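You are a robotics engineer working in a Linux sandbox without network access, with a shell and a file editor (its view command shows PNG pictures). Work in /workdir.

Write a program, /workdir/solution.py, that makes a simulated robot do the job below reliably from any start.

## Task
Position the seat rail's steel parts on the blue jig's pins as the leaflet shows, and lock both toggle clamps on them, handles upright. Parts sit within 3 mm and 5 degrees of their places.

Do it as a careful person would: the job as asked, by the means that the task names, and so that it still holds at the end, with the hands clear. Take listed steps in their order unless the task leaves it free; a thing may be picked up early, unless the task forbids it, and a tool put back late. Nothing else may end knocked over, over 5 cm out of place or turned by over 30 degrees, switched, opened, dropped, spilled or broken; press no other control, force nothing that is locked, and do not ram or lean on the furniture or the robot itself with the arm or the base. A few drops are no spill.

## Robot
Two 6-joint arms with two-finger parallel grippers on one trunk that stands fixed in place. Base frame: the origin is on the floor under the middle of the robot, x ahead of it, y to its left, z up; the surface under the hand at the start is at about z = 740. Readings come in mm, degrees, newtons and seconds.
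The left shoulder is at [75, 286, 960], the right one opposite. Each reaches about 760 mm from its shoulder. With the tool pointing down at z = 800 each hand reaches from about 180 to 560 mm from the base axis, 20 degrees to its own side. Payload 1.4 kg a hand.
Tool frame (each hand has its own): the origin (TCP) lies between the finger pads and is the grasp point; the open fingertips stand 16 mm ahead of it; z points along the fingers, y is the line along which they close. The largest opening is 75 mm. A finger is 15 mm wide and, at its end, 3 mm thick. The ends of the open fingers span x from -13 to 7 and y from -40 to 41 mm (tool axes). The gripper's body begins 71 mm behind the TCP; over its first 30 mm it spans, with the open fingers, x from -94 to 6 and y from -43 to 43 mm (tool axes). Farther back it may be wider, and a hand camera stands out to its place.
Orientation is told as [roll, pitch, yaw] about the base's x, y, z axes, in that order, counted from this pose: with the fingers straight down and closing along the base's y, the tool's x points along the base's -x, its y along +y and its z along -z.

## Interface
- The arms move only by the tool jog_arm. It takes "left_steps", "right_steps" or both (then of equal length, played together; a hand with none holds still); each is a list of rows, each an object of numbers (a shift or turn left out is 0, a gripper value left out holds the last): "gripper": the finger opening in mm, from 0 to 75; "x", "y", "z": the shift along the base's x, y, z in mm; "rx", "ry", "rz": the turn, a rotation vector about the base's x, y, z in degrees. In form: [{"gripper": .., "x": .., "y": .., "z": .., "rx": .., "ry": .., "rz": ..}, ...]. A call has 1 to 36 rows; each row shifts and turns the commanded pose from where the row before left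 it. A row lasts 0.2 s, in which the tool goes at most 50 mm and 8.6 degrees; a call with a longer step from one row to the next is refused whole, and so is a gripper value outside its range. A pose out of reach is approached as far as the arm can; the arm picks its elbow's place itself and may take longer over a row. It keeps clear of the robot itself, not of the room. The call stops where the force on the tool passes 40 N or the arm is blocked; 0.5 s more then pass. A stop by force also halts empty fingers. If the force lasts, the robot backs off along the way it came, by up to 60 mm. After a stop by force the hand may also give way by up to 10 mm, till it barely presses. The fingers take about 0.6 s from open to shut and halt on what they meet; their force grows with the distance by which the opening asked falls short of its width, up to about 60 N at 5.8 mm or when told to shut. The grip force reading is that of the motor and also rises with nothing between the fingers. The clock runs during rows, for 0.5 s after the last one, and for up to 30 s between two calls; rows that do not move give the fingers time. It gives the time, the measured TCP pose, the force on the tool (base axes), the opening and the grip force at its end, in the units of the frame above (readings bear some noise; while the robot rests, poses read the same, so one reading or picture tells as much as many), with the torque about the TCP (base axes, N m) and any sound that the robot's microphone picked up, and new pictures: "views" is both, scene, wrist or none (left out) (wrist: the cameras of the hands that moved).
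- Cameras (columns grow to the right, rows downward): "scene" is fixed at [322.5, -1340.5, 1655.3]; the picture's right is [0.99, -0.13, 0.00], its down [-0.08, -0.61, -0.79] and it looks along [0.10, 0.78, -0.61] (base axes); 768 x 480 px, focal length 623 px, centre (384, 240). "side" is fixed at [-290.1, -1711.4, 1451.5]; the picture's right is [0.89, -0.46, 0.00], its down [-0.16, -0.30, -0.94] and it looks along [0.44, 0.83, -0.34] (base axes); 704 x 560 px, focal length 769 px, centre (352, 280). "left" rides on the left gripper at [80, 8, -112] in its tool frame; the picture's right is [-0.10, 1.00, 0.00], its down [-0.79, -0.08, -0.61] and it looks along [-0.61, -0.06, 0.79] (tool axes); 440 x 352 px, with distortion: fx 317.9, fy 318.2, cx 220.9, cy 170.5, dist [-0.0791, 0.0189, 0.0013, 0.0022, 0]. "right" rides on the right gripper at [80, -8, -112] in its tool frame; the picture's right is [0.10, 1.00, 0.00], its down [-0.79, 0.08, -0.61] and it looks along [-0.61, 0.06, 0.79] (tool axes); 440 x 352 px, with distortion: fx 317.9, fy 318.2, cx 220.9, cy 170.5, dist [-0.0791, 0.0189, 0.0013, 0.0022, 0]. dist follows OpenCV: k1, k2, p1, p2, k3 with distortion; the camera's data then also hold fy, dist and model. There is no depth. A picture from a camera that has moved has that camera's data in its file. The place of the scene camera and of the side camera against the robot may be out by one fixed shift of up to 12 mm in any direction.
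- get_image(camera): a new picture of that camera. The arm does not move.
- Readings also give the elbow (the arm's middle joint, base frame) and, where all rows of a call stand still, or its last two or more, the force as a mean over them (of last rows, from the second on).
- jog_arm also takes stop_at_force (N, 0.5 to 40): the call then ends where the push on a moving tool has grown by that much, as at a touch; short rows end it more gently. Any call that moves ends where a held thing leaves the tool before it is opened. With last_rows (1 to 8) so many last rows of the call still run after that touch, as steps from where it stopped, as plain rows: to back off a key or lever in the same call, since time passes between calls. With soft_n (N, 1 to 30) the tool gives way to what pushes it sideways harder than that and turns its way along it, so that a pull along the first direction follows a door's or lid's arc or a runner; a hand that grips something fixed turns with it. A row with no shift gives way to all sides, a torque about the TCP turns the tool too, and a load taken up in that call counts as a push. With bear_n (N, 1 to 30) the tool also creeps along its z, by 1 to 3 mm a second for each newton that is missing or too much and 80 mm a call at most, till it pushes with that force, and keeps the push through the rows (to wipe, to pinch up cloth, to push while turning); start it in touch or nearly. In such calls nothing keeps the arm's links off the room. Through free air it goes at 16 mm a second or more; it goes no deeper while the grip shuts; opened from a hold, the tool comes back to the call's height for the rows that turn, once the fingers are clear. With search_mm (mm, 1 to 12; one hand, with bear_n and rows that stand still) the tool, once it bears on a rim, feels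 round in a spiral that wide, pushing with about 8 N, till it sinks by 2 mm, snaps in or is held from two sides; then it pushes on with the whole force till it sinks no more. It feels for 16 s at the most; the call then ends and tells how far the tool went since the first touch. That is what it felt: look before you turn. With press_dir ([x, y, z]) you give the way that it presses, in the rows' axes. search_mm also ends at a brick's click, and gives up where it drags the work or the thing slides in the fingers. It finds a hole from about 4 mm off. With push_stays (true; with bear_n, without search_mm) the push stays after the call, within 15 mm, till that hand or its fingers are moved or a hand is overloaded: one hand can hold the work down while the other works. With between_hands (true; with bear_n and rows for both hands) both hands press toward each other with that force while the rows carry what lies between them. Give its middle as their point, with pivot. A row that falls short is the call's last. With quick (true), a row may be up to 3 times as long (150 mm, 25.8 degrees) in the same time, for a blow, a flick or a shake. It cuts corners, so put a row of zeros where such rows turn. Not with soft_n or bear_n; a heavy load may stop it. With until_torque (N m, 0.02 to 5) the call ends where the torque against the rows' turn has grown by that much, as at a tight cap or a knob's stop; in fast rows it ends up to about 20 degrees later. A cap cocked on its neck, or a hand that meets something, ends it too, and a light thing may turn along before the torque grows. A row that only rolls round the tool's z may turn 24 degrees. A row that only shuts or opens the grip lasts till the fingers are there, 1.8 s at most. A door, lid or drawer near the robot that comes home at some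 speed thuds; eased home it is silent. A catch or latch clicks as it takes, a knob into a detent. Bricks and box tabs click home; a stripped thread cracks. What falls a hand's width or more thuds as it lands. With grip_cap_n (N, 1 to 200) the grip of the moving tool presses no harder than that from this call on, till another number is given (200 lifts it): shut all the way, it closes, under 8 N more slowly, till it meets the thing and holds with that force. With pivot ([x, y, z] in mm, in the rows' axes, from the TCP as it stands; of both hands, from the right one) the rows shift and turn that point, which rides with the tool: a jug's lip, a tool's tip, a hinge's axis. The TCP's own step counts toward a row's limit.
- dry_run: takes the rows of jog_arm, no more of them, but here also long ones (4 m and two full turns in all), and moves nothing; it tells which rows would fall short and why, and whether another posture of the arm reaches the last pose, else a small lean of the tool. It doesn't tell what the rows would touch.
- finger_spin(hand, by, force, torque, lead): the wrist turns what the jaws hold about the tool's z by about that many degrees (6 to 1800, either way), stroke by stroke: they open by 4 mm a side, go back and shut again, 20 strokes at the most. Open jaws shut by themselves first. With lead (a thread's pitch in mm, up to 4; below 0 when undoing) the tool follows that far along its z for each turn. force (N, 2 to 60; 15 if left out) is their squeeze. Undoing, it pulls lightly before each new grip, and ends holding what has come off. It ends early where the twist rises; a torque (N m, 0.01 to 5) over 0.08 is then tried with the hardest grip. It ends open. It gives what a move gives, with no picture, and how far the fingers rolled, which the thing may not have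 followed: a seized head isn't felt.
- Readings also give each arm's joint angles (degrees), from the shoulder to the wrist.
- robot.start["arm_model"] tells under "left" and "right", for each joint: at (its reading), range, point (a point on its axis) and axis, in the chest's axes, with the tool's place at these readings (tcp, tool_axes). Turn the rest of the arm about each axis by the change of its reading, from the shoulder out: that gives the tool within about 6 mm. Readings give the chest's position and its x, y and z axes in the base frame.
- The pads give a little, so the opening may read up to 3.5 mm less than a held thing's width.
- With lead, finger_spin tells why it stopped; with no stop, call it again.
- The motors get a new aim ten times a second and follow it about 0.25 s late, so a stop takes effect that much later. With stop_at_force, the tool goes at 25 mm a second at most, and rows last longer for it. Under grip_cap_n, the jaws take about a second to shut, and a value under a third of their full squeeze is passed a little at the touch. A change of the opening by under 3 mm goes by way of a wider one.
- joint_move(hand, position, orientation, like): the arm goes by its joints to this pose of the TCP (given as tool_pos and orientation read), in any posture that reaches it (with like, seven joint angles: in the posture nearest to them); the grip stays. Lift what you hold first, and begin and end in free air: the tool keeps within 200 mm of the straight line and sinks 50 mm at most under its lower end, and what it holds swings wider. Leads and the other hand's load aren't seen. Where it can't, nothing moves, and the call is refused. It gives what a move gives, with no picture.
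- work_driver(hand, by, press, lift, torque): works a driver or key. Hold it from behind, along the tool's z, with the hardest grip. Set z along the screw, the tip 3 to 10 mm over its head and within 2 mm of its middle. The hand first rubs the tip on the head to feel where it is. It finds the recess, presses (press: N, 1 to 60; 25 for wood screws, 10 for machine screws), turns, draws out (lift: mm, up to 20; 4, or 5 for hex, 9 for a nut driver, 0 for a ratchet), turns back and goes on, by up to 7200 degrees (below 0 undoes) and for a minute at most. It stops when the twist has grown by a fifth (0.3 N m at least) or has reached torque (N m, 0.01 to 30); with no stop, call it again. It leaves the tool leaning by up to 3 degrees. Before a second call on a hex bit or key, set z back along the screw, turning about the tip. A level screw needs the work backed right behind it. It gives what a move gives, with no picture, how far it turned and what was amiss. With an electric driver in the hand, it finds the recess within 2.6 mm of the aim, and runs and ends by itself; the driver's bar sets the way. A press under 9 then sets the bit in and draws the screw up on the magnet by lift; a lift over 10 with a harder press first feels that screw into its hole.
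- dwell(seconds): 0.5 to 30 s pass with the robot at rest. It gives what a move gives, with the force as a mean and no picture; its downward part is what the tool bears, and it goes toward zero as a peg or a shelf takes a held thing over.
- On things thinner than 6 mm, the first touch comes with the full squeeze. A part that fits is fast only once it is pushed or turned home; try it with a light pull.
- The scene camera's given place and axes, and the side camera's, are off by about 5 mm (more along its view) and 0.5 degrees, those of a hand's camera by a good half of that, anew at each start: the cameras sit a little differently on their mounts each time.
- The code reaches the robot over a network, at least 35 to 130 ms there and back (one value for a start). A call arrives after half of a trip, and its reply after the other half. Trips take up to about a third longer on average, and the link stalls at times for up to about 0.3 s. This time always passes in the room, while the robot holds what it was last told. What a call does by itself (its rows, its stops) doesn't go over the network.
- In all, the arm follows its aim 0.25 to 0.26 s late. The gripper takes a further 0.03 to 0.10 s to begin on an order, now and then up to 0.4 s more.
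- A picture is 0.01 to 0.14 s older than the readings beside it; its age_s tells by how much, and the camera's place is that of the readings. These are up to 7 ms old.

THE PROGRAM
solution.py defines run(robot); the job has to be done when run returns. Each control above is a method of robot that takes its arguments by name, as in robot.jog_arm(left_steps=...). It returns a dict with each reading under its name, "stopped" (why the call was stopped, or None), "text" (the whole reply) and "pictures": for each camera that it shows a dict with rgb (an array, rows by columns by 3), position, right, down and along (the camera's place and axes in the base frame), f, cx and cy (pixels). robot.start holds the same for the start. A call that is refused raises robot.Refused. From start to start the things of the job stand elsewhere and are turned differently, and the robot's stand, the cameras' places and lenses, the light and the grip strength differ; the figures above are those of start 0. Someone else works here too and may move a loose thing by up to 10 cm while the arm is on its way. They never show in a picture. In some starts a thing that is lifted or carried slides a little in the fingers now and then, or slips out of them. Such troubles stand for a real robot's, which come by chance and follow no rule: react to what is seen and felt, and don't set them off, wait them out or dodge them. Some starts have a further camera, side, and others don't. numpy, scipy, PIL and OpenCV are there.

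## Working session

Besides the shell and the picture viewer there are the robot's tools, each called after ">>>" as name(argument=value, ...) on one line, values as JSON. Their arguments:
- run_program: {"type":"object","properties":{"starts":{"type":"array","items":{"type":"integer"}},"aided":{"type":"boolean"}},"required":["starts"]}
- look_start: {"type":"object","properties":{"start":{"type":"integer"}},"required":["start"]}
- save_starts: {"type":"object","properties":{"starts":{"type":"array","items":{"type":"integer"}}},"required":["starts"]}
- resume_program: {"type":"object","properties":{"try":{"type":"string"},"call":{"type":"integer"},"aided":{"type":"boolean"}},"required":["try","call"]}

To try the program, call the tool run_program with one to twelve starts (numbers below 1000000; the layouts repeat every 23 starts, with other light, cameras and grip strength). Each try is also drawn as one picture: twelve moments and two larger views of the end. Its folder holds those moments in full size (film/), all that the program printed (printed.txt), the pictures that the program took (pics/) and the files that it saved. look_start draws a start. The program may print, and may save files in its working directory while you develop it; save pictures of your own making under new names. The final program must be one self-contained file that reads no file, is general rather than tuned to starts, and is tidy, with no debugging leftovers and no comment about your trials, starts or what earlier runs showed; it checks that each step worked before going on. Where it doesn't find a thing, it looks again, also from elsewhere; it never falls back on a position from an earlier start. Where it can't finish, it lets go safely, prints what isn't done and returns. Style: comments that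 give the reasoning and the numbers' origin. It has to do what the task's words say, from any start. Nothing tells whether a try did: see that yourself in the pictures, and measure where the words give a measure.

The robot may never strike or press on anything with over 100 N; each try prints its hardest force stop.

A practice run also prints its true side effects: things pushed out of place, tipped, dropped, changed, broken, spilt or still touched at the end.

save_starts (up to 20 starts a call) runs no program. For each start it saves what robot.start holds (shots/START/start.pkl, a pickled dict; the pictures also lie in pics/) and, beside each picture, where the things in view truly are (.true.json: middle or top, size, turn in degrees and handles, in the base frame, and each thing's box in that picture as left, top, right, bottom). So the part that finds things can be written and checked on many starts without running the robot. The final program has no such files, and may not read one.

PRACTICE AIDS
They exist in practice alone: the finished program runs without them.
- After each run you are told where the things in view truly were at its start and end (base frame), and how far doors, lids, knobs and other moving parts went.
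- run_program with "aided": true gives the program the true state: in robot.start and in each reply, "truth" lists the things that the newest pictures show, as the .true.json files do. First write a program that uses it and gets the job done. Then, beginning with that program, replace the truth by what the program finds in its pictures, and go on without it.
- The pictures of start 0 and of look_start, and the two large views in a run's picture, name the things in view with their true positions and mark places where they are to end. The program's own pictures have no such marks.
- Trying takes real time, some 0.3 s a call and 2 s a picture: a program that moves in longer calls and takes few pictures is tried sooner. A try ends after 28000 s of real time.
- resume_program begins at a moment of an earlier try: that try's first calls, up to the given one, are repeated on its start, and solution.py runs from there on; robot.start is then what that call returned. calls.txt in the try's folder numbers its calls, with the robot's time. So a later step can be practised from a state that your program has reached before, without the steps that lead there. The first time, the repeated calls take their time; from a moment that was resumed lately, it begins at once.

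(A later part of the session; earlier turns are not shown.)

```bash
cd /workdir; cat src/p6* src/p7*
```

```text
# ---------------------------------------------------------------------------- motion

FIRM = 200  # as a limit for the grip, in newtons: none


class Setback(Exception):
    """A step didn't work out; it may when tried again."""


class Slip(Setback):
    """The robot felt a part leave its fingers."""


class Arm:
    """Drives one arm by its joints, in the angles that its motors read."""

    # A moving joint trails its command by this much, and joints 2 to 5 by more with the weight
    # that their gears bear (measured by going to and fro in many postures).
    FRICTION, GEARING = np.array([0.38, 0.43, 0.43, 0.6, 0.63, 0.73]), np.array([0.85, 0.5, 0.25, 0])
    # Fading swings, from well over the friction to well under it, in two rows each.
    SWINGS = (np.linspace(1.35, 0.5, 8) * (-1) ** np.arange(8)).repeat(2)[:, None]
    SAG = np.array([0, -0.25, -0.05, -0.08, 0, 0])  # what a command usually needs on top of the joints' goal
    STIFFNESS = np.array([80, 80, 80, 10, 10, 10])  # N m per radian, from how far the joints yield to a part's weight

    def __init__(self, robot, hand):
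        self.robot, self.hand = robot, hand
        self.on_move = lambda hand, q: None
        self.note(robot.start)
        self.sag = self.SAG.copy()
        self.aim = self.q + self.sag  # the command, which the rows add to
        self.load = None  # the weight in the fingers, and its centre in the tool frame

    def note(self, reply):
        self.q, self.gap = read_joints(reply, self.hand), reply[self.hand + "_finger_gap"]
        self.angles = [float(angle) for angle in reply[self.hand + "_joint angles"]]
        self.on_move(self.hand, self.q)

    def anchor(self):
        """Make sure that the robot's command is the aim: rows only add to it, and it may have dropped some."""
        T = forward(self.hand, self.aim)
        R = T[:3, :3] @ DOWN
        angles = np.degrees([math.atan2(R[2, 1], R[2, 2]), -math.asin(R[2, 0]), math.atan2(R[1, 0], R[0, 0])])
        with contextlib.suppress(self.robot.Refused):  # the next steps still go by what is measured
            self.note(self.robot.joint_move(hand=self.hand, position=T[:3, 3].tolist(), orientation=angles.tolist(), like=self.angles))

    def friction(self, q):
        return self.FRICTION + np.pad(self.GEARING * np.abs(levers(q)), 1)

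    def bias(self, q):
        """What a command needs on top of q to hold the arm there, with its load."""
        if self.load is None:
            return self.sag
        weight, centre = self.load
        heights = np.array([carry(forward(self.hand, q + step), centre)[2] for step in np.eye(7, 6) * np.degrees(0.01)])
        torques = weight * (heights[:6] - heights[6]) / 0.01 / 1000
        return self.sag + np.degrees(torques / self.STIFFNESS)

    def play(self, aims, gap=None, **options):
        """Send joint commands as rows, cut to the longest step that a row may take."""
        path = [self.aim]
        for aim in aims:
            step = untwist(inv(forward(self.hand, path[-1])) @ forward(self.hand, aim))
            pieces = int(max(np.linalg.norm(step[:3]) / 46, np.linalg.norm(step[3:]) / 8)) + 1
            path.extend(np.linspace(path[-1], aim, pieces + 1)[1:])
        for first in range(0, len(path) - 1, 36):
            piece, rows = path[first:first + 37], []
            for A, B in itertools.pairwise(forward(self.hand, q) for q in piece):
                values = np.r_[B[:3, 3] - A[:3, 3], untwist(B @ inv(A))[3:]]
                rows.append(dict(zip(("x", "y", "z", "rx", "ry", "rz"), map(float, values))))
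            if gap is not None:
                rows[0]["gripper"] = float(gap)
            try:
                reply = self.robot.jog_arm(**{self.hand + "_steps": rows}, **options)
            except self.robot.Refused as refusal:
                raise Setback(str(refusal)) from refusal
            self.note(reply)
            self.aim = piece[-1]
            if reply["stopped"] or "out of reach" in reply["text"]:  # the robot has dropped the rest of its command
                self.aim = self.q + self.bias(self.q)
                self.anchor()
                if reply["stopped"]:
                    raise (Slip if "left the tool" in reply["stopped"] else Setback)(reply["stopped"])
                break

    def glide(self, path, gap=None):
        """Go through waypoints (joints, speed), easing in and out of each leg and leading each joint by its friction."""
        aims, q = [], self.q
        for goal, speed in path:
            poses = [forward(self.hand, q + (goal - q) * i / 4) for i in range(5)]
            steps = np.array([untwist(inv(A) @ B) for A, B in zip(poses, poses[1:])])
            # Full speed is 36 mm or 6.5 degrees a row; faster, the soft arm swings past its goal.
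            length = 4 * max(np.linalg.norm(steps[:, :3], axis=1).max() / 36, np.linalg.norm(steps[:, 3:], axis=1).max() / 6.5) / speed
            count = math.ceil(length + min(3.0, 2.5 * math.sqrt(length)))
            pace = np.minimum(np.minimum(np.arange(count), np.arange(count)[::-1]) + 1, 4)
            way = np.clip((goal - q) / 0.3, -1, 1)
            leg = [at + self.bias(at) + way * self.friction(at) for at in q + np.outer(np.cumsum(pace) / pace.sum(), goal - q)]
            if aims and len(aims) + len(leg) > 32:
                self.play(aims, gap)
                aims = []
            aims, q = aims + leg, goal
        self.play(aims + [aims[-1], aims[-1], q + self.bias(q)], gap)

    def nudge(self, goal, shake=False):
        """A small move. The command goes past the goal by the friction and returns to it, so no force is left.

        That is good to about 2 mm. Shaking works the friction out of the joints and is three times as exact."""
        bias, friction = self.bias(goal), self.friction(goal)
        aims = self.q + np.outer((0.5, 1, 1), goal - self.q) + np.clip((goal - self.q) / 0.3, -1, 1) * friction
        # One joint swings against its neighbours, which keeps the tool within some 2 mm sideways.
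        against = np.arange(6) == (2 if goal[2] > 45 else 3)
        swings = goal + self.SWINGS * np.where(against, -friction, friction) if shake else []
        self.play(np.array([*aims, *swings, goal]) + bias)

    def home_in(self, goal):
        """In free air, what is still amiss after shaking is the arm's sag in this posture."""
        self.nudge(goal, shake=True)
        self.sag = (self.sag + 0.3 * np.clip(goal - self.q, -1, 1)).clip(-0.7, 0.7)

    def grip(self, gap, force=FIRM):
        """Move the fingers with the arm slack, leaving any load to what it rests on."""
        self.load = None
        self.play([self.q + self.sag] * 5, gap, grip_cap_n=force)


# ------------------------------------------------------------------------------ room

class Place:
    """Where a part is to go: on the jig, with its pins' tips standing that far through it, or on the table."""

    def __init__(self, T, jig=None, through=0.0):
        self.pose, self.jig, self.through = T, jig, through


class Room:
    """The things of the job: finds them, keeps track of them and tells how near an arm comes to them."""

    # The table in front of the robot's shelf, as far as the arms could reach.
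    CELLS = np.array([(x, y, TABLE_Z) for x in range(170, 840, 20) for y in range(-760, 761, 20)])
    ZONE = Body([box(160, 850, -770, 770, TABLE_Z, TABLE_Z + 40)])
    NEAR = 500.0  # a hand's camera tells the small parts apart up to this distance
    SLID = np.array([4, 1.5, 4, 4, 8, 4])  # how far a part may slide in the fingers between two looks

    def __init__(self, robot, arms):
        self.robot, self.arms = robot, arms
        self.belief = Belief({hand: arm.q for hand, arm in arms.items()})
        self.jig, self.leaflet, self.clamps = Thing(JIG), Thing(LEAFLET), [Thing(CLAMP), Thing(CLAMP)]
        self.parts = [Thing(kind) for kind, places in STEPS for _ in places]
        self.unseen = np.ones(len(self.CELLS))  # how likely each cell is to hold a missing thing
        self.ground = np.zeros((2, 2))  # a rectangle that is sure to be table, as two corners in the jig's frame
        self.places = {kind: [Place(pose(rz(turn), (0, y, z)), self.jig, tip - z - kind.holes[0, 2]) for y, z, turn, tip in spots]
                       for kind, spots in STEPS}
        self.loaded = {}  # each part that has been seen to sit on the jig, and its place
        self.jig_views = dict.fromkeys(HANDS, 0)
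        self.lenses = {hand: View(hand, robot.start["pictures"][hand]) for hand in HANDS}  # for planning views
        for view in self.lenses.values():
            self.mask_hand(view)

    def place(self, thing):
        return self.belief.place(thing)

    def angle(self, clamp, axle):
        """How far a clamp's handle is from upright."""
        up = (inv(self.place(self.jig) @ axle) @ self.place(clamp))[:3, 2]
        return math.degrees(math.atan2(up[1], up[2]))

    def missing(self):
        return [thing for thing in [self.jig, self.leaflet] + self.parts if not thing.known]

    def held(self, hand):
        return next((part for part in self.parts if part.known and part.parent == hand), None)

    def lose(self, thing):
        """A thing isn't where it was. It was moved by 100 mm at most, or fell not much farther."""
        distance = np.linalg.norm(self.CELLS[:, :2] - self.place(thing)[:2, 3], axis=1)
        near = 0.02 + np.exp(-0.5 * (distance / 90) ** 2)
        # What was taken for a tumbled part may have been something else, so the search for that goes on much as it was.
        self.unseen = self.unseen + 0.1 * near if thing.tumbled else (self.unseen if self.missing() else 0) + near
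        thing.known, thing.parent, thing.sightings = False, None, 0

    def vacant(self, kind):
        return [place for place in self.places[kind] if place not in self.loaded.values()]

    def loose(self):
        return [part for part in self.parts if part.known and part.parent is None]

    def note_ground(self):
        """The jig is bolted square to the table, so the table spans at least the things on it."""
        for thing in [self.jig, self.leaflet] + self.loose():
            points = np.vstack([self.ground, carry(inv(self.place(self.jig)) @ self.place(thing), thing.kind.skin)[:, :2]])
            self.ground = np.array([points.min(0), points.max(0)])

    def solids(self, skip=()):
        """Each known obstacle's body and pose."""
        things = [self.jig, self.leaflet] + self.clamps + self.parts
        feet = [(CLAMP_FOOT, self.place(self.jig) @ axle) for axle in CLAMP_AXLES if self.jig.known]
        return [(thing.kind.body, self.place(thing)) for thing in things if thing.known and thing not in skip] + feet

    def arm_cloud(self, hand):
        return np.vstack([carry_balls(self.belief.tool(hand), hand_balls(self.arms[hand].gap)), link_balls(hand, self.arms[hand].q)])

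    def look(self, camera, doubts={}):
        """Take a picture and learn from it all that it shows. doubts: how far some things may be off."""
        picture = self.robot.get_image(camera=camera)["pictures"][camera]
        if camera not in self.belief.mounts:
            self.belief.add_camera(camera, picture)
        view = View(camera, picture)
        self.mask_robot(view)
        # The jig comes first: it tells the most about where the camera is.
        things = [self.jig] + self.parts + self.clamps + [self.leaflet]
        for thing in things:
            thing.fit = None
            if thing.known:
                self.track(view, thing, doubts.get(thing))
        if self.missing():
            self.search(view)
        if camera in HANDS and self.jig.fit:
            self.jig_views[camera] += self.jig.fit.share > 0.3
        return view

    def mask_hand(self, view):
        hand, belief, gap = view.camera, self.belief, self.arms[view.camera].gap
        if gap > 60 and not self.held(hand):  # the open fingers tell how the camera sits on the hand
            fit = belief.sight(view, hand, Fingers(hand, gap))
            if fit and fit.quality > 0.5:
                belief.learn(hand, hand, fit)
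        rack = box(-30, 8, -gap / 2 - 27, 33 - gap / 2, -70, -58) * (1, SIDE[hand], 1)
        gripper = Body([V for solid in FINGER for V in finger_pair(solid, gap)] + [rack, box(-94, 3, -60, 60, -101, -66)])
        view.mask |= view.outline(gripper, inv(belief.camera(hand)) @ belief.tool(hand), 3)
        view.mask[300:] = 1  # the gripper's body

    def mask_robot(self, view):
        camera, belief = view.camera, self.belief
        if camera in HANDS:
            self.mask_hand(view)
        C = inv(belief.camera(camera))
        view.mask |= view.outline(SHELF, C, 4)
        for hand in HANDS:
            cloud = link_balls(hand, belief.q[hand])[:12] if hand == camera else self.arm_cloud(hand)
            view.cover(carry_balls(C, cloud))
        view.edge_maps = {}

    def blockers(self, camera, thing):
        """The other bodies that may stand between a camera and a thing, in the camera's frame."""
        C = inv(self.belief.camera(camera))
        aim, found = carry(C @ self.place(thing), thing.kind.body.middle), []
        for body, T in self.solids(skip=[thing]):
            middle = carry(C @ T, body.middle)
            nearest = aim * np.clip(middle @ aim / (aim @ aim), 0, 1)
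            if np.linalg.norm(middle - nearest) < body.radius + thing.kind.body.radius:
                found.append((body, C @ T))
        return found

    def screened(self, hand, thing):
        """Whether other things, such as a clamp's handle, hide most of a thing from a hand's camera."""
        T = inv(self.belief.camera(hand)) @ self.place(thing)
        return thing.known and Trace(self.lenses[hand], thing.kind, T, self.blockers(hand, thing)).share < 0.5

    def track(self, view, thing, doubt):
        """Fit a known thing. A loose one that should be in plain view and isn't is lost."""
        belief, kind = self.belief, thing.kind
        points = carry(inv(belief.camera(view.camera)) @ self.place(thing), kind.skin)
        shown, distance = view.shows(points).mean(), np.linalg.norm(points.mean(0))
        if shown == 0 or (kind.body.radius * view.focal[0] / distance < 7):  # too small to be fitted
            return
        blockers = self.blockers(view.camera, thing)
        fit = belief.sight(view, thing, kind, blockers)
        loose = thing in self.parts and thing.parent is None
        if doubt is None and (loose or thing.parent == view.camera):
            doubt = thing.spread if loose else self.SLID
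        if doubt is not None:
            other = belief.sight(view, thing, kind, blockers, doubt)
            # The freer fit has to be clearly better, and not just by bringing more of the wire into view.
            if other and other.good and not (fit and fit.good and (other.score < 1.1 * fit.score + 2 or other.quality < 1.08 * fit.quality)):
                fit = other
        plain = bool(fit) and fit.share > 0.6 and distance < self.NEAR
        if fit and fit.good and not (thing.tumbled and fit.quality < 0.55):
            belief.learn(view.camera, thing, fit)
            thing.fit, thing.sightings = fit, thing.sightings + plain
        elif loose and plain:
            self.lose(thing)

    def search(self, view):
        """Look for the missing things in what is left of a picture."""
        belief, camera = self.belief, view.camera
        cells = carry(inv(belief.camera(camera)), self.CELLS)
        if view.shows(cells).sum() < 20:
            return
        colours = view.colours(view.project(cells[view.shows(cells)]))
        # Big things first, so that their holes and corners aren't taken for small ones.
        for kinds in ([JIG], [LEAFLET], [CHANNEL, PANEL], [SEAT, BELT, BULKHEAD], [NUT]):
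            if kinds[0].body.radius < 100 and not (camera in HANDS and self.jig.known):
                break  # the room's camera is too far off to tell the small parts apart
            missing = {thing.kind: thing for thing in self.missing() if thing.kind in kinds}
            hidden = self.hidden(view) if missing else None
            # Most fallen parts land on their feet, so a tumbled pose has to fit clearly better.
            finds = [(score, False, kind, T) for kind, thing in missing.items() for score, T in self.standing(view, thing, colours, hidden)]
            for part in [thing for thing in self.missing() if thing.kind in kinds and thing.grip and camera in HANDS]:
                finds += [(0.8 * score, True, part.kind, T) for score, T in self.tumbled(view, part, colours)]
            taken = []
            for _, tumbled, kind, T in sorted(finds, key=lambda find: -find[0]):
                thing = next((thing for thing in self.missing() if thing.kind is kind), None)
                if thing and all(kind.body.distance(carry(inv(T), spots)).min() > 0 for spots in taken):
                    thing.tumbled = tumbled
                    belief.put(thing, T, thing.spread)
                    self.track(view, thing, None)
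                    thing.known = thing.fit is not None
                taken.append(carry(T, kind.skin))
            if kinds == [JIG] and missing and self.jig.known:
                for clamp, axle in zip(self.clamps, CLAMP_AXLES):
                    belief.put(clamp, axle @ pose(rx(-CLAMP_OPEN)), [0.3, 0.3, 0.3, 2, 0.2, 0.2], parent=self.jig)
        self.rule_out(view, colours)

    def rule_out(self, view, colours):
        """Bare table holds no missing thing. A small spot on it that is too far off to be told is worth a visit."""
        cells, hidden = carry(inv(self.belief.camera(view.camera)), self.CELLS), self.hidden(view)
        pixels, distance, shown = view.project(cells), np.linalg.norm(cells, axis=1), view.shows(cells)
        _, blobs, stats, _ = cv2.connectedComponentsWithStats(((colours["bare"] < 0.5) & ~hidden).astype(np.uint8))
        size = np.sqrt(stats[blobs, cv2.CC_STAT_AREA]) * (blobs > 0) * np.median(distance[shown]) / view.focal[0]
        spot, patch = (view.sample(cv2.dilate(area.astype(np.uint8), np.ones((11, 11), np.uint8)), pixels) > 0
                       for area in ((size > 10) & (size < 80), size >= 80))
        self.unseen *= np.select([~shown, spot & (distance > self.NEAR), spot | patch, view.sample(hidden, pixels)], [1, 8, 0.3, 0.7], 0.1)
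        self.unseen = self.unseen.clip(1e-4, 30)

    def hidden(self, view):
        """The pixels that the robot and the known things take up."""
        C = inv(self.belief.camera(view.camera))
        return view.mask + sum(view.outline(body, C @ T, 2) for body, T in self.solids()) > 0

    def standing(self, view, thing, colours, hidden):
        """Places on the table where both the edges and the colours are those of a thing: (score, pose)."""
        belief, camera, kind = self.belief, view.camera, thing.kind
        C = belief.camera(camera)
        zone = view.outline(self.ZONE, inv(C), 0) if kind is not LEAFLET else 1
        marked, bare = np.where(hidden, 0.3, colours[kind.colour] * zone), np.where(hidden, 0.6, colours["bare"])
        finds = []
        for T in propose(view, C, kind, marked, bare):
            if (kind.body.radius < 100 and apart(T, C) > 1.1 * self.NEAR) or (kind is LEAFLET and T[:2, 0] @ T[:2, 3] < 0):
                continue  # too far to be told apart, or a leaflet that faces away from the robot
            belief.put(thing, T, kind.spread)
            fit = belief.sight(view, thing, kind, self.blockers(camera, thing))
            if fit and fit.good and kind is JIG:  # only its label tells its two ends apart
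                belief.put(thing, C @ fit.pose @ pose(rz(180)), kind.spread)
                fit = max(fit, belief.sight(view, thing, kind) or fit, key=lambda fit: fit.score)
            thing.known = False
            if fit and fit.quality > 0.55 and fit.share > (0.7 if thing in self.parts else 0.4):
                inside, around = (view.project(carry(fit.pose, spots)) for spots in (kind.marks, kind.fringe))
                if view.sample(marked, inside).mean() * view.sample(bare, around).mean() > 0.25:
                    found = C @ fit.pose
                    finds.append((fit.score * fit.quality, lying(*found[:2, 3], math.degrees(math.atan2(found[1, 0], found[0, 0])))))
        return finds

    def tumbled(self, view, thing, colours):
        """The like for a part that may have fallen: any way up, and on other things too, so mostly by its edges."""
        belief, camera, kind = self.belief, view.camera, thing.kind
        C, view = belief.camera(camera), self.unexplained(view)
        odd = cv2.blur((1 - colours["bare"]) * (1 - 0.8 * colours["blue"]) * (view.mask == 0), (9, 9)).clip(1e-6)
        spots = RANDOM.choice(self.CELLS, 200000, p=self.unseen / self.unseen.sum()) + RANDOM.uniform((-10, -10, 5), (10, 10, 30), (200000, 3))
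        chance = view.sample(odd, view.project(carry(inv(C), spots))).astype(float) + 1e-9
        finds = []
        for T in rummage(view, C, kind, RANDOM.choice(spots, 40000, p=chance / chance.sum())):
            belief.put(thing, self.touching(kind, T, C), kind.tumbled_spread)
            fit = belief.sight(view, thing, kind, self.blockers(camera, thing))
            thing.known = False
            # Among so many poses some fit by chance, and the better the shorter their wire is.
            if fit and fit.good and fit.share > 0.5 and fit.score * (1 - 0.55 / fit.quality) > 3:
                finds.append((fit.score * fit.quality, self.touching(kind, C @ fit.pose, C)))
        return finds

    def unexplained(self, view):
        """A view without the edges of the known things."""
        rest, C = copy.copy(view), inv(self.belief.camera(view.camera))
        rest.edge_maps, rest.mask = {}, view.mask.copy()
        for body, T in self.solids(skip=[self.jig] + self.parts):
            rest.mask |= view.outline(body, C @ T, 2)
        for thing in [thing for thing in [self.jig] + self.parts if thing.known]:
            T = C @ self.place(thing)
            pixels, normals, _ = Trace(view, thing.kind, T, self.blockers(view.camera, thing)).at(T)
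            strokes = pixels[:, None] + normals[:, None, ::-1] * [(3, -3), (-3, 3)]
            cv2.polylines(rest.mask, list(np.rint(strokes).astype(np.int32)), False, 1, 2)
        return rest

    def touching(self, kind, T, C):
        """One view tells little of a part's distance; but it lies as far off as it can without entering anything."""
        points, ray = carry(T, kind.skin[::3]), unit(carry(T, kind.centre) - C[:3, 3])
        steps = (TABLE_Z - points[:, 2].min()) / min(ray[2], -0.1) + np.arange(-120, 1, 2.0)
        cloud = np.vstack(points + steps[:, None, None] * ray)
        inside = np.min([body.distance(carry(inv(S), cloud)) for body, S in self.solids(skip=self.clamps)], axis=0) < -1
        return shift(*ray * steps[inside.reshape(len(steps), -1).mean(1) > 0.03].min(initial=steps[-1])) @ T
```

```bash
cd /workdir; cat src/p8*
```

```text
# -------------------------------------------------------------------------- planning

BLOCKED = 1000.0  # the cost of what can't be done; the farther from possible, the more is added


def ranked(options):
    """The possible ones of some (cost, ...) tuples, cheapest first."""
    return sorted((option for option in options if option[0] < BLOCKED), key=lambda option: option[0])


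class Grip:
    """One way to hold a part: the tool's pose in the part's frame, and the jaws' openings."""

    def __init__(self, tool, pinch):
        self.pose, self.pinch, self.cost = tool, pinch, 0.0
        self.coming, self.way = tool, UP  # the pose before the jaws close, and the way out from there
        # To come, to hold and to leave.
        self.wide, self.shut, self.free = min(abs(pinch.width + 14), 75), 0 if pinch.width > 0 else 75, min(abs(pinch.width + 7), 75)

    @classmethod
    def shaped(cls, kind, pinch, at, pitch, skew=0.0, lean=0.0, slant=0.0, higher=0.0):
        """A pinch in the frame at, pitched about the closing axis and coming at a slant between the pads."""
        askew = pose(rz(skew) @ rx(lean))
        deeper = np.interp(abs(pitch), (55, 90), (0, 6))  # fingers that come from the side or from below reach past the spot
        tool = pose(ry(-pitch) @ DOWN, (0, 0, higher + HALF_TIP * abs(math.sin(math.radians(pitch))))) @ shift(*deeper * UP - FINGERTIP)
        grip = cls(at @ tool, pinch)
        grip.coming, grip.way = at @ askew @ tool, (at @ askew)[:3, :3] @ ry(slant) @ UP
        # Pitched fingers that close across a long part hold it at a corner only, about which its weight can swing it.
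        grip.cost = (pinch.cost + (pitch / (12 if kind.body.radius > 100 and pinch.axis else 30)) ** 2 + (kind.weight * pinch.spot[1] / 70) ** 2
                     + abs(skew) / 6 + abs(lean) / 3 + abs(slant) / 20 + higher)
        return grip

    def like(self, other):
        """Whether two grips are within some 20 degrees of each other."""
        return np.abs(self.pose - other.pose)[:3, :3].max() < 0.36

    def fits(self, kind):
        """Whether the hand keeps off the part, with the jaws set to pass it by 3 mm a side."""
        def clear(tool, gap):
            return clearance(kind.body, inv(tool), hand_balls(gap)) > 0.5

        for width in self.pinch.width + np.array([14, 22, 32, 44, 58]):
            if width * self.pinch.width > 0 and width <= 75 and clear(self.coming, abs(width - 6)):
                self.wide = abs(width)
                return clear(self.coming, self.wide) and clear(self.pose, self.free)
        return False


def pinchings(kind):
    """Each pinch with its frame in each of the part's symmetric turns, with the hand either way round."""
    found = {}
    for pinch, turn, flip in itertools.product(kind.pinches, kind.turns, (0, 180)):
        at = turn @ pose(rz(pinch.axis + flip), pinch.spot)
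        found.setdefault(tuple(at.round(2).flat), (pinch, at))
    return list(found.values())


GRIPS = {kind: [grip for pinch, at in pinchings(kind) for pitch in pinch.pitches
                if (grip := Grip.shaped(kind, pinch, at, pitch)).fits(kind) or pinch.in_holes] for kind, _ in STEPS}


class Space:
    """The obstacles for one arm. For plans, the other arm is taken to be parked, as it will be."""

    FAR = 60.0  # no distance beyond this matters
    LEVERS = np.radians([600, 600, 480, 280, 220, 150])  # mm that a degree of each joint moves the hand at most
    HALT, EFFORT = 80.0, 200  # what the halt at a waypoint costs, in mm of travel; how many legs are tested at most
    RAISED = np.array([10.0, 90.0, 65.0, 90.0])  # joints 2 to 5 with the hand high over the table and drawn in
    PARKED = np.array([-25.0, -9.0, 98.0, 86.0, 90.0, 0.0])  # beside the shoulder, the fingertips 280 mm over the table

    def __init__(self, room, hand, skip=(), plan=True, slack=0.0):
        """slack: how much of the usual room to spare (mm, and degrees at the joints) a plan may have lost since it was made."""
        self.belief, self.hand, self.slack = room.belief, hand, slack
        solids = room.solids(skip=[room.held(hand), *skip]) + [(SHELF, np.eye(4))]
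        if not room.jig.known:  # stay over anything as tall as the clamps
            solids.append((Body([box(160, 900, -900, 900, TABLE_Z, TABLE_Z + 190)]), np.eye(4)))
        if not room.leaflet.known:  # and out of the far half of the table
            solids.append((Body([box(520, 900, -900, 900, TABLE_Z, TABLE_Z + 280)]), np.eye(4)))
        self.solids = [(body, inv(T), carry(T, body.middle)) for body, T in solids]
        other = HANDS[hand == HANDS[0]]
        q = self.PARKED if plan else self.belief.q[other]
        self.other = np.vstack([carry_balls(self.belief.tool(other, q), ROUGH_BALLS), link_balls(other, q)])

    def gaps(self, q, cloud):
        """The distances of the hand's cloud, and of the forearm, from each obstacle near them."""
        links, points = link_balls(self.hand, q), carry(self.belief.tool(self.hand, q), cloud[:, :3])
        arms = np.vstack([self.other, links[:12]])
        gaps = [(cdist(points, arms[:, :3]) - arms[:, 3] - cloud[:, 3:]).min(), (points[:, 2] - cloud[:, 3]).min() - TABLE_Z,
                clearance(SHELF, inv(forward(self.hand, q)), cloud)]  # the robot itself goes by what its motors read
        points, radii = np.vstack([points, links[12:, :3]]), np.concatenate([cloud[:, 3], links[12:, 3]])
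        low, high = (points - radii[:, None]).min(0), (points + radii[:, None]).max(0)
        for body, into, middle in self.solids:
            if np.linalg.norm(middle - middle.clip(low, high)) < body.radius + self.FAR:
                local = carry(into, points)
                near = np.linalg.norm(local - local.clip(body.low, body.high), axis=1) - radii < self.FAR
                gaps.append((body.distance(local[near]) - radii[near]).min(initial=self.FAR))
        return np.minimum(gaps, self.FAR)

    def cost(self, poses, cloud, margin=1.0):
        """How awkward it is to have the tool at these poses."""
        joints = []
        for T in poses:
            joints.append(self.belief.joints(self.hand, T))
            if leeway(joints[-1]) < 1 - self.slack:
                return BLOCKED + self.FAR - leeway(joints[-1])
        worst = 0.0
        for q in joints:
            gaps = self.gaps(q, cloud)
            if gaps.min() < margin - self.slack:
                return BLOCKED + margin - gaps.min()
            # The straighter the elbow, the less exactly the arm comes to rest.
            worst = max(worst, 4 * np.exp(-gaps / 4).sum() + 3 * math.exp(-leeway(q) / 5) + 4 * math.exp((JOINT_MIN[2] - q[2]) / 12))
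        return worst

    def waypoints(self, near, far, room):
        """Joints that may lead away from one end of a way: above it, beside it, drawn in and partly turned."""
        here = forward(self.hand, near)
        steps = [(0, 0, 35), (0, 0, 80), (0, 0, 130)] + [rz(angle) @ (90, 0, 15) for angle in range(0, 360, 45)]
        nodes = [inverse(self.hand, shift(*step) @ here) for step in steps]
        for up, drawn, rolled, swung in RANDOM.random((20, 4)) ** (1, 1.5, 2, 3):
            q = inverse(self.hand, shift(z=180 * up) @ here)
            q[1:5] += (self.RAISED - q[1:5]) * drawn
            q[[0, 5]] += (far - q)[[0, 5]] * (swung, rolled)
            nodes.append(q)
        # Out of a tight corner, each next one is the roomiest and highest of some small random steps.
        q = near
        while len(nodes) < 43 and room(q) < 40:
            trials = (q + RANDOM.normal(0, 18, (14, 6)) / self.LEVERS).clip(JOINT_MIN, JOINT_MAX)
            q = max(trials, key=lambda trial: min(room(trial), 2 * room((q + trial) / 2)) + 0.2 * forward(self.hand, trial)[2, 3])
            nodes.append(q)
        return np.clip(nodes, JOINT_MIN, JOINT_MAX)

    def route(self, goal, cloud, margin):
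        """A short way to the goal, as (joints, the least room on the leg to them); None if there is none.

        Each millimetre with less room than the margin costs a toll, and 14 mm less is too little."""
        known = {}

        def room(q):
            return known.get(q.tobytes()) or known.setdefault(q.tobytes(), self.gaps(q, cloud).min())

        def toll(gap):
            return 1 + 20 * np.square(np.maximum(margin - gap, 0) / 14)

        def leg(a, b):
            """The cost of a leg and its least room. It is halved until nothing can lie between the tested spots."""
            pieces, cost, tightest = [(a, b)], self.HALT, self.FAR
            for a, b in pieces:
                gaps, length = np.array([room(a), room(b)]), np.abs(b - a) @ self.LEVERS
                if (tightest := min(tightest, *gaps)) < least:
                    return 0, tightest
                if length > max(8, 1.2 * gaps.min(), gaps.sum() - 1.2 * margin):
                    pieces += [(a, (a + b) / 2), ((a + b) / 2, b)]
                else:
                    cost += np.linalg.norm((b - a) * self.LEVERS) * toll(gaps).mean()
            return cost, tightest

        start = self.belief.q[self.hand]
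        least, nodes, legs = min(margin - 14, room(start) - 1.5, room(goal) - 1.5), [start, goal], {}
        for rounds in range(self.EFFORT):
            # Legs are tested only when the cheapest chain needs them, with ever less hope in long and tight ones.
            if rounds in (1, self.EFFORT // 2) and not 0 < legs[0, 1][0] < 2 * self.HALT + np.linalg.norm((goal - start) * self.LEVERS):
                nodes += [q for ends in ((start, goal), (goal, start)) for q in self.waypoints(*ends, room) if room(q) > least]
            gaps, lengths = np.array([room(q) for q in nodes]), cdist(nodes * self.LEVERS, nodes * self.LEVERS)
            risk = lengths / np.add.outer(gaps, gaps).clip(5)
            costs = self.HALT + lengths * (np.add.outer(toll(gaps), toll(gaps)) / 6 + 2 / 3 + rounds * (0.01 + risk / 200))
            for (i, j), (cost, _) in legs.items():
                costs[i, j] = costs[j, i] = cost
            onward, chain = dijkstra(costs, indices=1, return_predecessors=True)[1], [0]
            while chain[-1] > 1 or len(chain) == 1:
                chain.append(onward[chain[-1]])
            if chain[-1] != 1:
                continue
            links = [tuple(sorted(link)) for link in itertools.pairwise(chain)]
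            untested = max((link for link in links if link not in legs), key=lambda link: risk[link], default=None)
            if untested is None:
                return [(nodes[k], legs[link][1]) for k, link in zip(chain[1:], links)]
            legs[untested] = leg(*(nodes[k] for k in untested))
        return None


class Planner:
    """Chooses grips, places to set a part down on the way, and places to look from."""

    DETOUR = 6.0  # setting a part down and taking it anew is worth it only to avoid a very tight or stretched move
    TIGHT = 8.0  # a grip that costs more has under 2 mm or 2 degrees to spare, or is far from plain
    RISK = 20.0  # of taking a part up to the jig, or 500 mm over the table, by its sloping faces
    SPACING = 15.0  # between a part that is set down and its neighbours
    SPOTS = np.array([lying(*spot) for spot in RANDOM.uniform((200, -560, 0), (640, 560, 360), (12000, 3))])

    def __init__(self, room):
        self.room, self.belief = room, room.belief

    def pose_of(self, place):
        return self.room.place(place.jig) @ place.pose

    def rise(self, kind, T):
        """How far a part at T is lifted straight up: clear of the pins' tips on the jig, else clear of its
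        neighbours, as far as the robot's shelf over it allows."""
        local, points = inv(self.room.place(self.room.jig)) @ T, carry(T, kind.skin)
        if np.all(np.abs(local[:2, 3]) < JIG.body.high[:2]):
            return max(35.0, LONG_TIP + 18 - local[2, 3])
        under = SHELF.distance(points * (1, 1, 0) + SHELF.middle * UP) < 8
        return (SHELF.low[2] - 5 - points[under, 2]).clip(15, 35).min(initial=35.0)

    def stance(self, space, kind, T, grip, taking):
        """The cost of taking or leaving a part at T with a grip, with the way out from there."""
        tool, way, rise = (*((grip.coming, grip.way) if taking else (grip.pose, T[2, :3])), self.rise(kind, T))
        frames = [T @ shift(*way * height) for height in np.linspace(0, rise, int(rise / 17) + 1)]
        cost = space.cost([frame @ tool for frame in frames], hand_balls(grip.wide if taking else grip.free))
        if cost < BLOCKED and way[2] < 0.99:  # at a slant, the part itself may meet something
            cost = max(cost, space.cost([frame @ tool for frame in frames[1:]], balls(carry(inv(tool), kind.skin), 0)))
        return cost

    def odd_grips(self, spaces, kind, T):
        """For a part that is far off, hemmed in or tumbled: grips that come askew, leaning or at a slant, bred from random ones."""
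        choices = [(hand, pinch, at) for hand in HANDS for pinch, at in pinchings(kind) if not pinch.in_holes]

        def trial(choice, genes):
            (hand, pinch, at), genes = choice, genes.clip(-1, 1)
            tipped = math.degrees(math.atan2(*(T @ at)[2, [0, 2]]))  # about the closing axis
            grip = Grip.shaped(kind, pinch, at, *(genes * (45, pinch.skew, pinch.skew / 2, 60, 2) + (9 - tipped, 0, 0, tipped, 2)))
            spare = leeway(self.belief.joints(hand, T @ grip.coming))
            if spare < 1:
                return BLOCKED + Space.FAR - spare, choice, genes, grip
            cost = self.stance(spaces[hand], kind, T, grip, True) if grip.fits(kind) else 2 * BLOCKED
            return cost + grip.cost * (1 if cost < BLOCKED else 0.1), choice, genes, grip

        # Each choice keeps its own best, so that a near miss doesn't crowd out the others.
        best = [min((trial(choice, RANDOM.uniform(-1, 1, 5)) for _ in range(40)), key=lambda entry: entry[0]) for choice in choices]
        for kept, stride in ((12, 0.5), (8, 0.4), (5, 0.25), (3, 0.15), (3, 0.08)):
            best = sorted(best, key=lambda entry: entry[0])[:kept]
            for k, _ in itertools.product(range(len(best)), range(40)):
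                _, choice, genes, _ = best[k]
                best[k] = min(best[k], trial(choice, genes + RANDOM.normal(0, stride, 5) * (RANDOM.random(5) < 0.5)), key=lambda entry: entry[0])
        return [(cost, choice[0], grip) for cost, choice, _, grip in ranked(best)]

    def next_move(self, parts):
        """The best next move toward getting one of these parts onto the jig: (cost, part, hand, grip, place)."""
        room = self.room
        for odd in (False, True):
            moves = ranked(move for part in parts for move in self.moves(part, odd))
            if moves:
                return moves[0]
        # Other loose parts may be in the way. Then one of them is laid aside first.
        for part in [part for part in parts if part.parent not in HANDS]:
            others = [other for other in room.loose() if other is not part]
            for _, _, _, grip, place in self.moves(part, True, ignore=others):
                there, hand = self.pose_of(place), hand_balls(grip.wide)
                needed = np.vstack([carry_balls(room.place(part) @ grip.coming, hand), carry_balls(there @ grip.pose, hand),
                                    balls(carry(there, part.kind.skin), self.SPACING - 5)])
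                for other in others:
                    if clearance(other.kind.body, room.place(other), needed) < 5:
                        for move in self.moves(other, True, aside=needed):
                            return move
        raise Setback(f"no way to move the {parts[0].kind.name} is within reach")

    def moves(self, part, odd, ignore=(), aside=None):
        """The best move of a part, if it has one: to its place, or else, or if it is to go aside from a cloud, on the table."""
        room, kind, here = self.room, part.kind, self.room.place(part)
        spaces = {hand: Space(room, hand, skip=[part, *ignore]) for hand in HANDS}
        plain = [(hand, grip) for hand in HANDS for grip in GRIPS[kind]]
        if part.parent in HANDS:
            starts = [(0.0, part.parent, Grip(inv(here) @ self.belief.tool(part.parent), part.grip.pinch))]
        else:
            starts = ranked((grip.cost + self.stance(spaces[hand], kind, here, grip, True), hand, grip) for hand, grip in plain)
            if not (starts and starts[0][0] < self.TIGHT):
                starts = ranked(starts + self.odd_grips(spaces, kind, here)) if odd else []
            # What has failed once may well fail again.
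            starts = ranked((cost + 3 * sum(hand == used and grip.like(old) for used, old in part.tried), hand, grip) for cost, hand, grip in starts)
        if not starts:
            return []

        goals, known = [Place(place.pose @ turn, place.jig, place.through) for place in room.vacant(kind) for turn in kind.turns], {}

        def finish(hand, grip):
            """The cost of leaving the part at the best of its places. Symmetric grips come to the same poses there."""
            keys = [(hand, *(goal.pose @ grip.pose).round(1).flat) for goal in goals]
            for key, goal in zip(keys, goals):
                if key not in known:
                    known[key] = self.stance(spaces[hand], kind, self.pose_of(goal), grip, False) + self.RISK * grip.pinch.sloping
            return min(zip(map(known.get, keys), goals), key=lambda end: end[0])

        options, to_go = [], np.array([finish(hand, grip)[0] for hand, grip in plain])
        for cost, hand, grip in starts if aside is None else []:
            more, goal = finish(hand, grip)
            options.append((cost + more, hand, grip, goal))
        if not any(option[0] < starts[0][0] + self.DETOUR + to_go.min() for option in options):
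            spots, crowding = self.free_spots(part, ignore, aside)
            options += self.detours(part, spaces, starts, plain, to_go, spots, crowding)
            options = ranked(options) or self.rightings(part, spaces, starts, spots)
        return [(cost, part, *rest) for cost, *rest in ranked(options)[:1]]

    def detours(self, part, spaces, starts, plain, ends, spots, crowding):
        """A move to a spot on the table from which other grips, by way of one more spot at most, get the part to its place."""
        kind, here, grips = part.kind, self.room.place(part), [start[1:] for start in starts] + plain
        # The cost of each grip at each spot is guessed from its reach, and worked out when the best chain needs it.
        spare = np.array([leeway(inverse(hand, spots @ grip.pose)) for hand, grip in grips])
        table, exact = np.where(spare > 0, 3 + 6 * np.exp(-spare.clip(0) / 8), BLOCKED), np.zeros(spare.shape, bool)
        first, own = (np.array(costs)[:, None] for costs in ([start[0] for start in starts], [grip.cost for _, grip in plain]))
        distance = np.linalg.norm(spots[:, :3, 3] - here[:3, 3], axis=1)
        halt = self.DETOUR * (1 + 2 * crowding) + distance / 300
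        first = first + np.outer([grip.pinch.sloping for _, _, grip in starts], self.RISK * distance / 500)
        for rounds in range(400 if len(spots) else 0):
            guess = table + ~exact * (rounds / 100)  # ever less hope in the untried
            lay, take = guess[:len(starts)] + halt, guess[len(starts):]
            last = own + take + ends[:, None]
            second = take + halt + last.min(0)
            onward = own + take + np.minimum(ends, second.min(1))[:, None]
            total = first + lay + onward.min(0)
            start, spot = np.unravel_index(total.argmin(), total.shape)
            if total[start, spot] >= BLOCKED:
                break
            k = onward[:, spot].argmin()
            chain = [(start, spot), (len(starts) + k, spot)]
            if second[k].min() < ends[k]:
                chain += [(len(starts) + k, second[k].argmin()), (len(starts) + last[:, second[k].argmin()].argmin(), second[k].argmin())]
            link = next((link for link in chain if not exact[link]), None)
            if link is None:
                return [(total[start, spot], *grips[start], Place(spots[spot]))]
            hand, grip = grips[link[0]]
            table[link], exact[link] = self.stance(spaces[hand], kind, spots[link[1]], grip, link[0] >= len(starts)), True
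        return []

    def rightings(self, part, spaces, starts, spots):
        """A part that lies on its side or back is set down on an edge, as near upright as the hand allows, to tip over the rest."""
        kind, here = part.kind, self.room.place(part)
        for tilt in range(10, int(math.degrees(math.acos(here[2, 2].clip(-1, 1)))) - 30, 10):
            options = []
            for cost, hand, grip in starts:
                lean = twist(np.r_[0, 0, 0, tilt * unit(np.cross(UP, grip.pose[:3, 2]))])
                poses = spots @ shift(z=-carry(lean, kind.skin)[:, 2].min()) @ lean
                poses = poses[leeway(inverse(hand, poses @ grip.pose)) > 8]
                nearest = sorted(poses, key=lambda T: apart(T, here))[:30]
                options += [(cost + self.stance(spaces[hand], kind, T, grip, False), hand, grip, Place(T)) for T in nearest]
            if ranked(options):
                return options
        return []

    def free_spots(self, part, ignore, aside):
        """Poses on the table that are clear of a cloud and of all but the ignored things, and how many of those lie on each."""
        room, body = self.room, part.kind.body
        skin, spots = part.kind.skin[::3], self.SPOTS
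        # A part may overhang the known table a little.
        corners = (inv(room.place(room.jig)) @ spots @ np.c_[0.5 * box(*np.c_[body.low, body.high].flat), np.ones(8)].T)[:, :2]
        spots = spots[((corners > room.ground[0, :, None]) & (corners < room.ground[1, :, None])).all((1, 2))]

        def touch(other, T):
            local = inv(T) @ spots
            near = other.distance(local[:, :3, 3]) < body.radius + 2 * self.SPACING
            points = local[near, :3] @ np.c_[skin, np.ones(len(skin))].T
            near[near] = [other.distance(cloud.T).min() < self.SPACING for cloud in points]
            return near

        for solid in room.solids(skip=[part, *ignore]) + [(SHELF, shift(z=TABLE_Z - SHELF.middle[2]))]:  # nor under the shelf
            spots = spots[~touch(*solid)]
        spots = spots[:1500]
        if aside is not None:
            spots = spots[[clearance(body, spot, aside) > self.SPACING for spot in spots]]
        return spots, sum(touch(other.kind.body, room.place(other)) for other in ignore)

    def swing(self, clamp, axle):
        """How to take a clamp's handle and swing it up: (hand, the tool's pose on the axle for each angle of the handle)."""
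        now, options = self.room.angle(clamp, axle), []
        at_axle = self.room.place(self.room.jig) @ axle
        spaces, cloud = {hand: Space(self.room, hand, skip=[clamp]) for hand in HANDS}, hand_balls(HANDLE + 14)

        def tool(angle, roll, pitch):
            return pose(rx(-angle)) @ shift(z=HANDLE_AT) @ pose(rz(roll) @ ry(-pitch) @ DOWN) @ shift(*-PINCH)

        def cost(hand, angle, roll, pitch):
            T = at_axle @ tool(angle, roll, pitch)
            if leeway(inverse(hand, T)) < HOPELESS or clearance(CLAMP.body, inv(tool(0, roll, pitch)), cloud) < 3:
                return BLOCKED
            return spaces[hand].cost([T @ shift(z=-back) for back in (0, 40)], cloud, 8)

        # The pads let the round handle turn about their closing axis, but not gladly: the less, the better.
        for hand, roll in itertools.product(HANDS, range(0, 360, 15)):
            firsts, lasts = (ranked((cost(hand, angle, roll, pitch), pitch) for pitch in range(-100, 101, 10)) for angle in (now, 0))
            options += [(a + b + ((first - last) / 50) ** 2, hand, roll, first, last) for a, first in firsts for b, last in lasts]
        for _, hand, roll, first, last in ranked(options):
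            def arc(angle):
                return tool(angle, roll, np.interp(angle, (0, max(now, 1)), (last, first)))

            if spaces[hand].cost([at_axle @ arc(angle) for angle in np.linspace(-5, now, 9)], cloud, 8) < BLOCKED:
                return hand, arc
        raise Setback("a clamp's handle is out of reach")

    def viewpoints(self, hand, thing, R, distance, margin):
        """Joints that show a thing, with the tool about that far off and turned about as R."""
        room, space, cloud = self.room, Space(self.room, hand), hand_balls(75)
        here, others = room.place(thing), room.solids(skip=[thing])
        for spread in np.linspace(0, 1.5, 150):
            turned = twist(np.r_[0, 0, 0, RANDOM.normal(0, spread, 3) * (20, 20, 50)])[:3, :3] @ R
            # The free part of the picture, beyond the fingers, lies about a ray 23 degrees from the tool's axis.
            ahead = distance + 100 * spread * RANDOM.random()
            T = pose(turned, carry(here, thing.kind.centre) - turned @ (min(0, 33 - 0.42 * ahead), 0, ahead))
            if space.cost([T], cloud, margin) < BLOCKED:
                C = inv(T @ MOUNT[hand])
                if Trace(room.lenses[hand], thing.kind, C @ here, [(body, C @ S) for body, S in others]).share > 0.45:
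                    yield self.belief.joints(hand, T)

    def lookouts(self, wanted, hands, margin):
        """Poses of either hand, best first, by how much of the wanted cells they show: (hand, joints)."""
        room, options, wanted = self.room, [], wanted + 1e-9
        fallen = any(thing.grip for thing in room.missing())  # such a part may lie on the jig, and is harder to tell
        farthest = 0.7 * room.NEAR if fallen else room.NEAR
        for body, T in room.solids(skip=[part for part in room.parts if part.sightings < 2] + [room.jig] * fallen):
            wanted = wanted * np.where(body.distance(carry(inv(T), room.CELLS + (0, 0, 5))) < 10, 1e-3, 1)
        cells, wanted = room.CELLS[wanted > 0.02 * wanted.max()], wanted[wanted > 0.02 * wanted.max()]
        for hand in hands:
            space, view = Space(room, hand), room.lenses[hand]
            for _ in range(120):
                point = cells[RANDOM.choice(len(cells), p=wanted / wanted.sum())]
                heading = math.degrees(math.atan2(point[1] + 300 * SIDE[hand], point[0] - 60))
                R = rz(heading + RANDOM.uniform(-110, 110)) @ ry(RANDOM.uniform(-35, 35)) @ DOWN
                T = pose(R, point - R @ (MOUNT[hand][:3, 3] + RANDOM.uniform(0.6, 0.96) * farthest * np.array([-0.4, 0, 0.92])))
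                q = self.belief.joints(hand, T)
                if leeway(q) > 2 and space.gaps(q, hand_balls(75)).min() > margin:
                    C = T @ MOUNT[hand]
                    seen = carry(inv(C), cells)
                    # A cell counts if a part on it would be in view whole, and near enough to be told.
                    shown = np.all([view.shows(seen + step) for step in ((30, 30, 0), (-30, -30, 0), (30, -30, 0), (-30, 30, 0))], axis=0)
                    shown &= np.linalg.norm(seen, axis=1) < farthest - 10
                    for body, into, _ in space.solids:
                        if body.radius > 150 and shown.any():
                            shown[shown] = ~body.hides(carry(into, C[:3, 3]), carry(into, cells[shown] + (0, 0, 15 if fallen else 5)))
                    effort = np.linalg.norm((q - self.belief.q[hand]) * Space.LEVERS)
                    options.append((wanted @ shown / (1 + effort / 2000), hand, q))
        return [option[1:] for option in sorted(options, key=lambda option: -option[0])]
```

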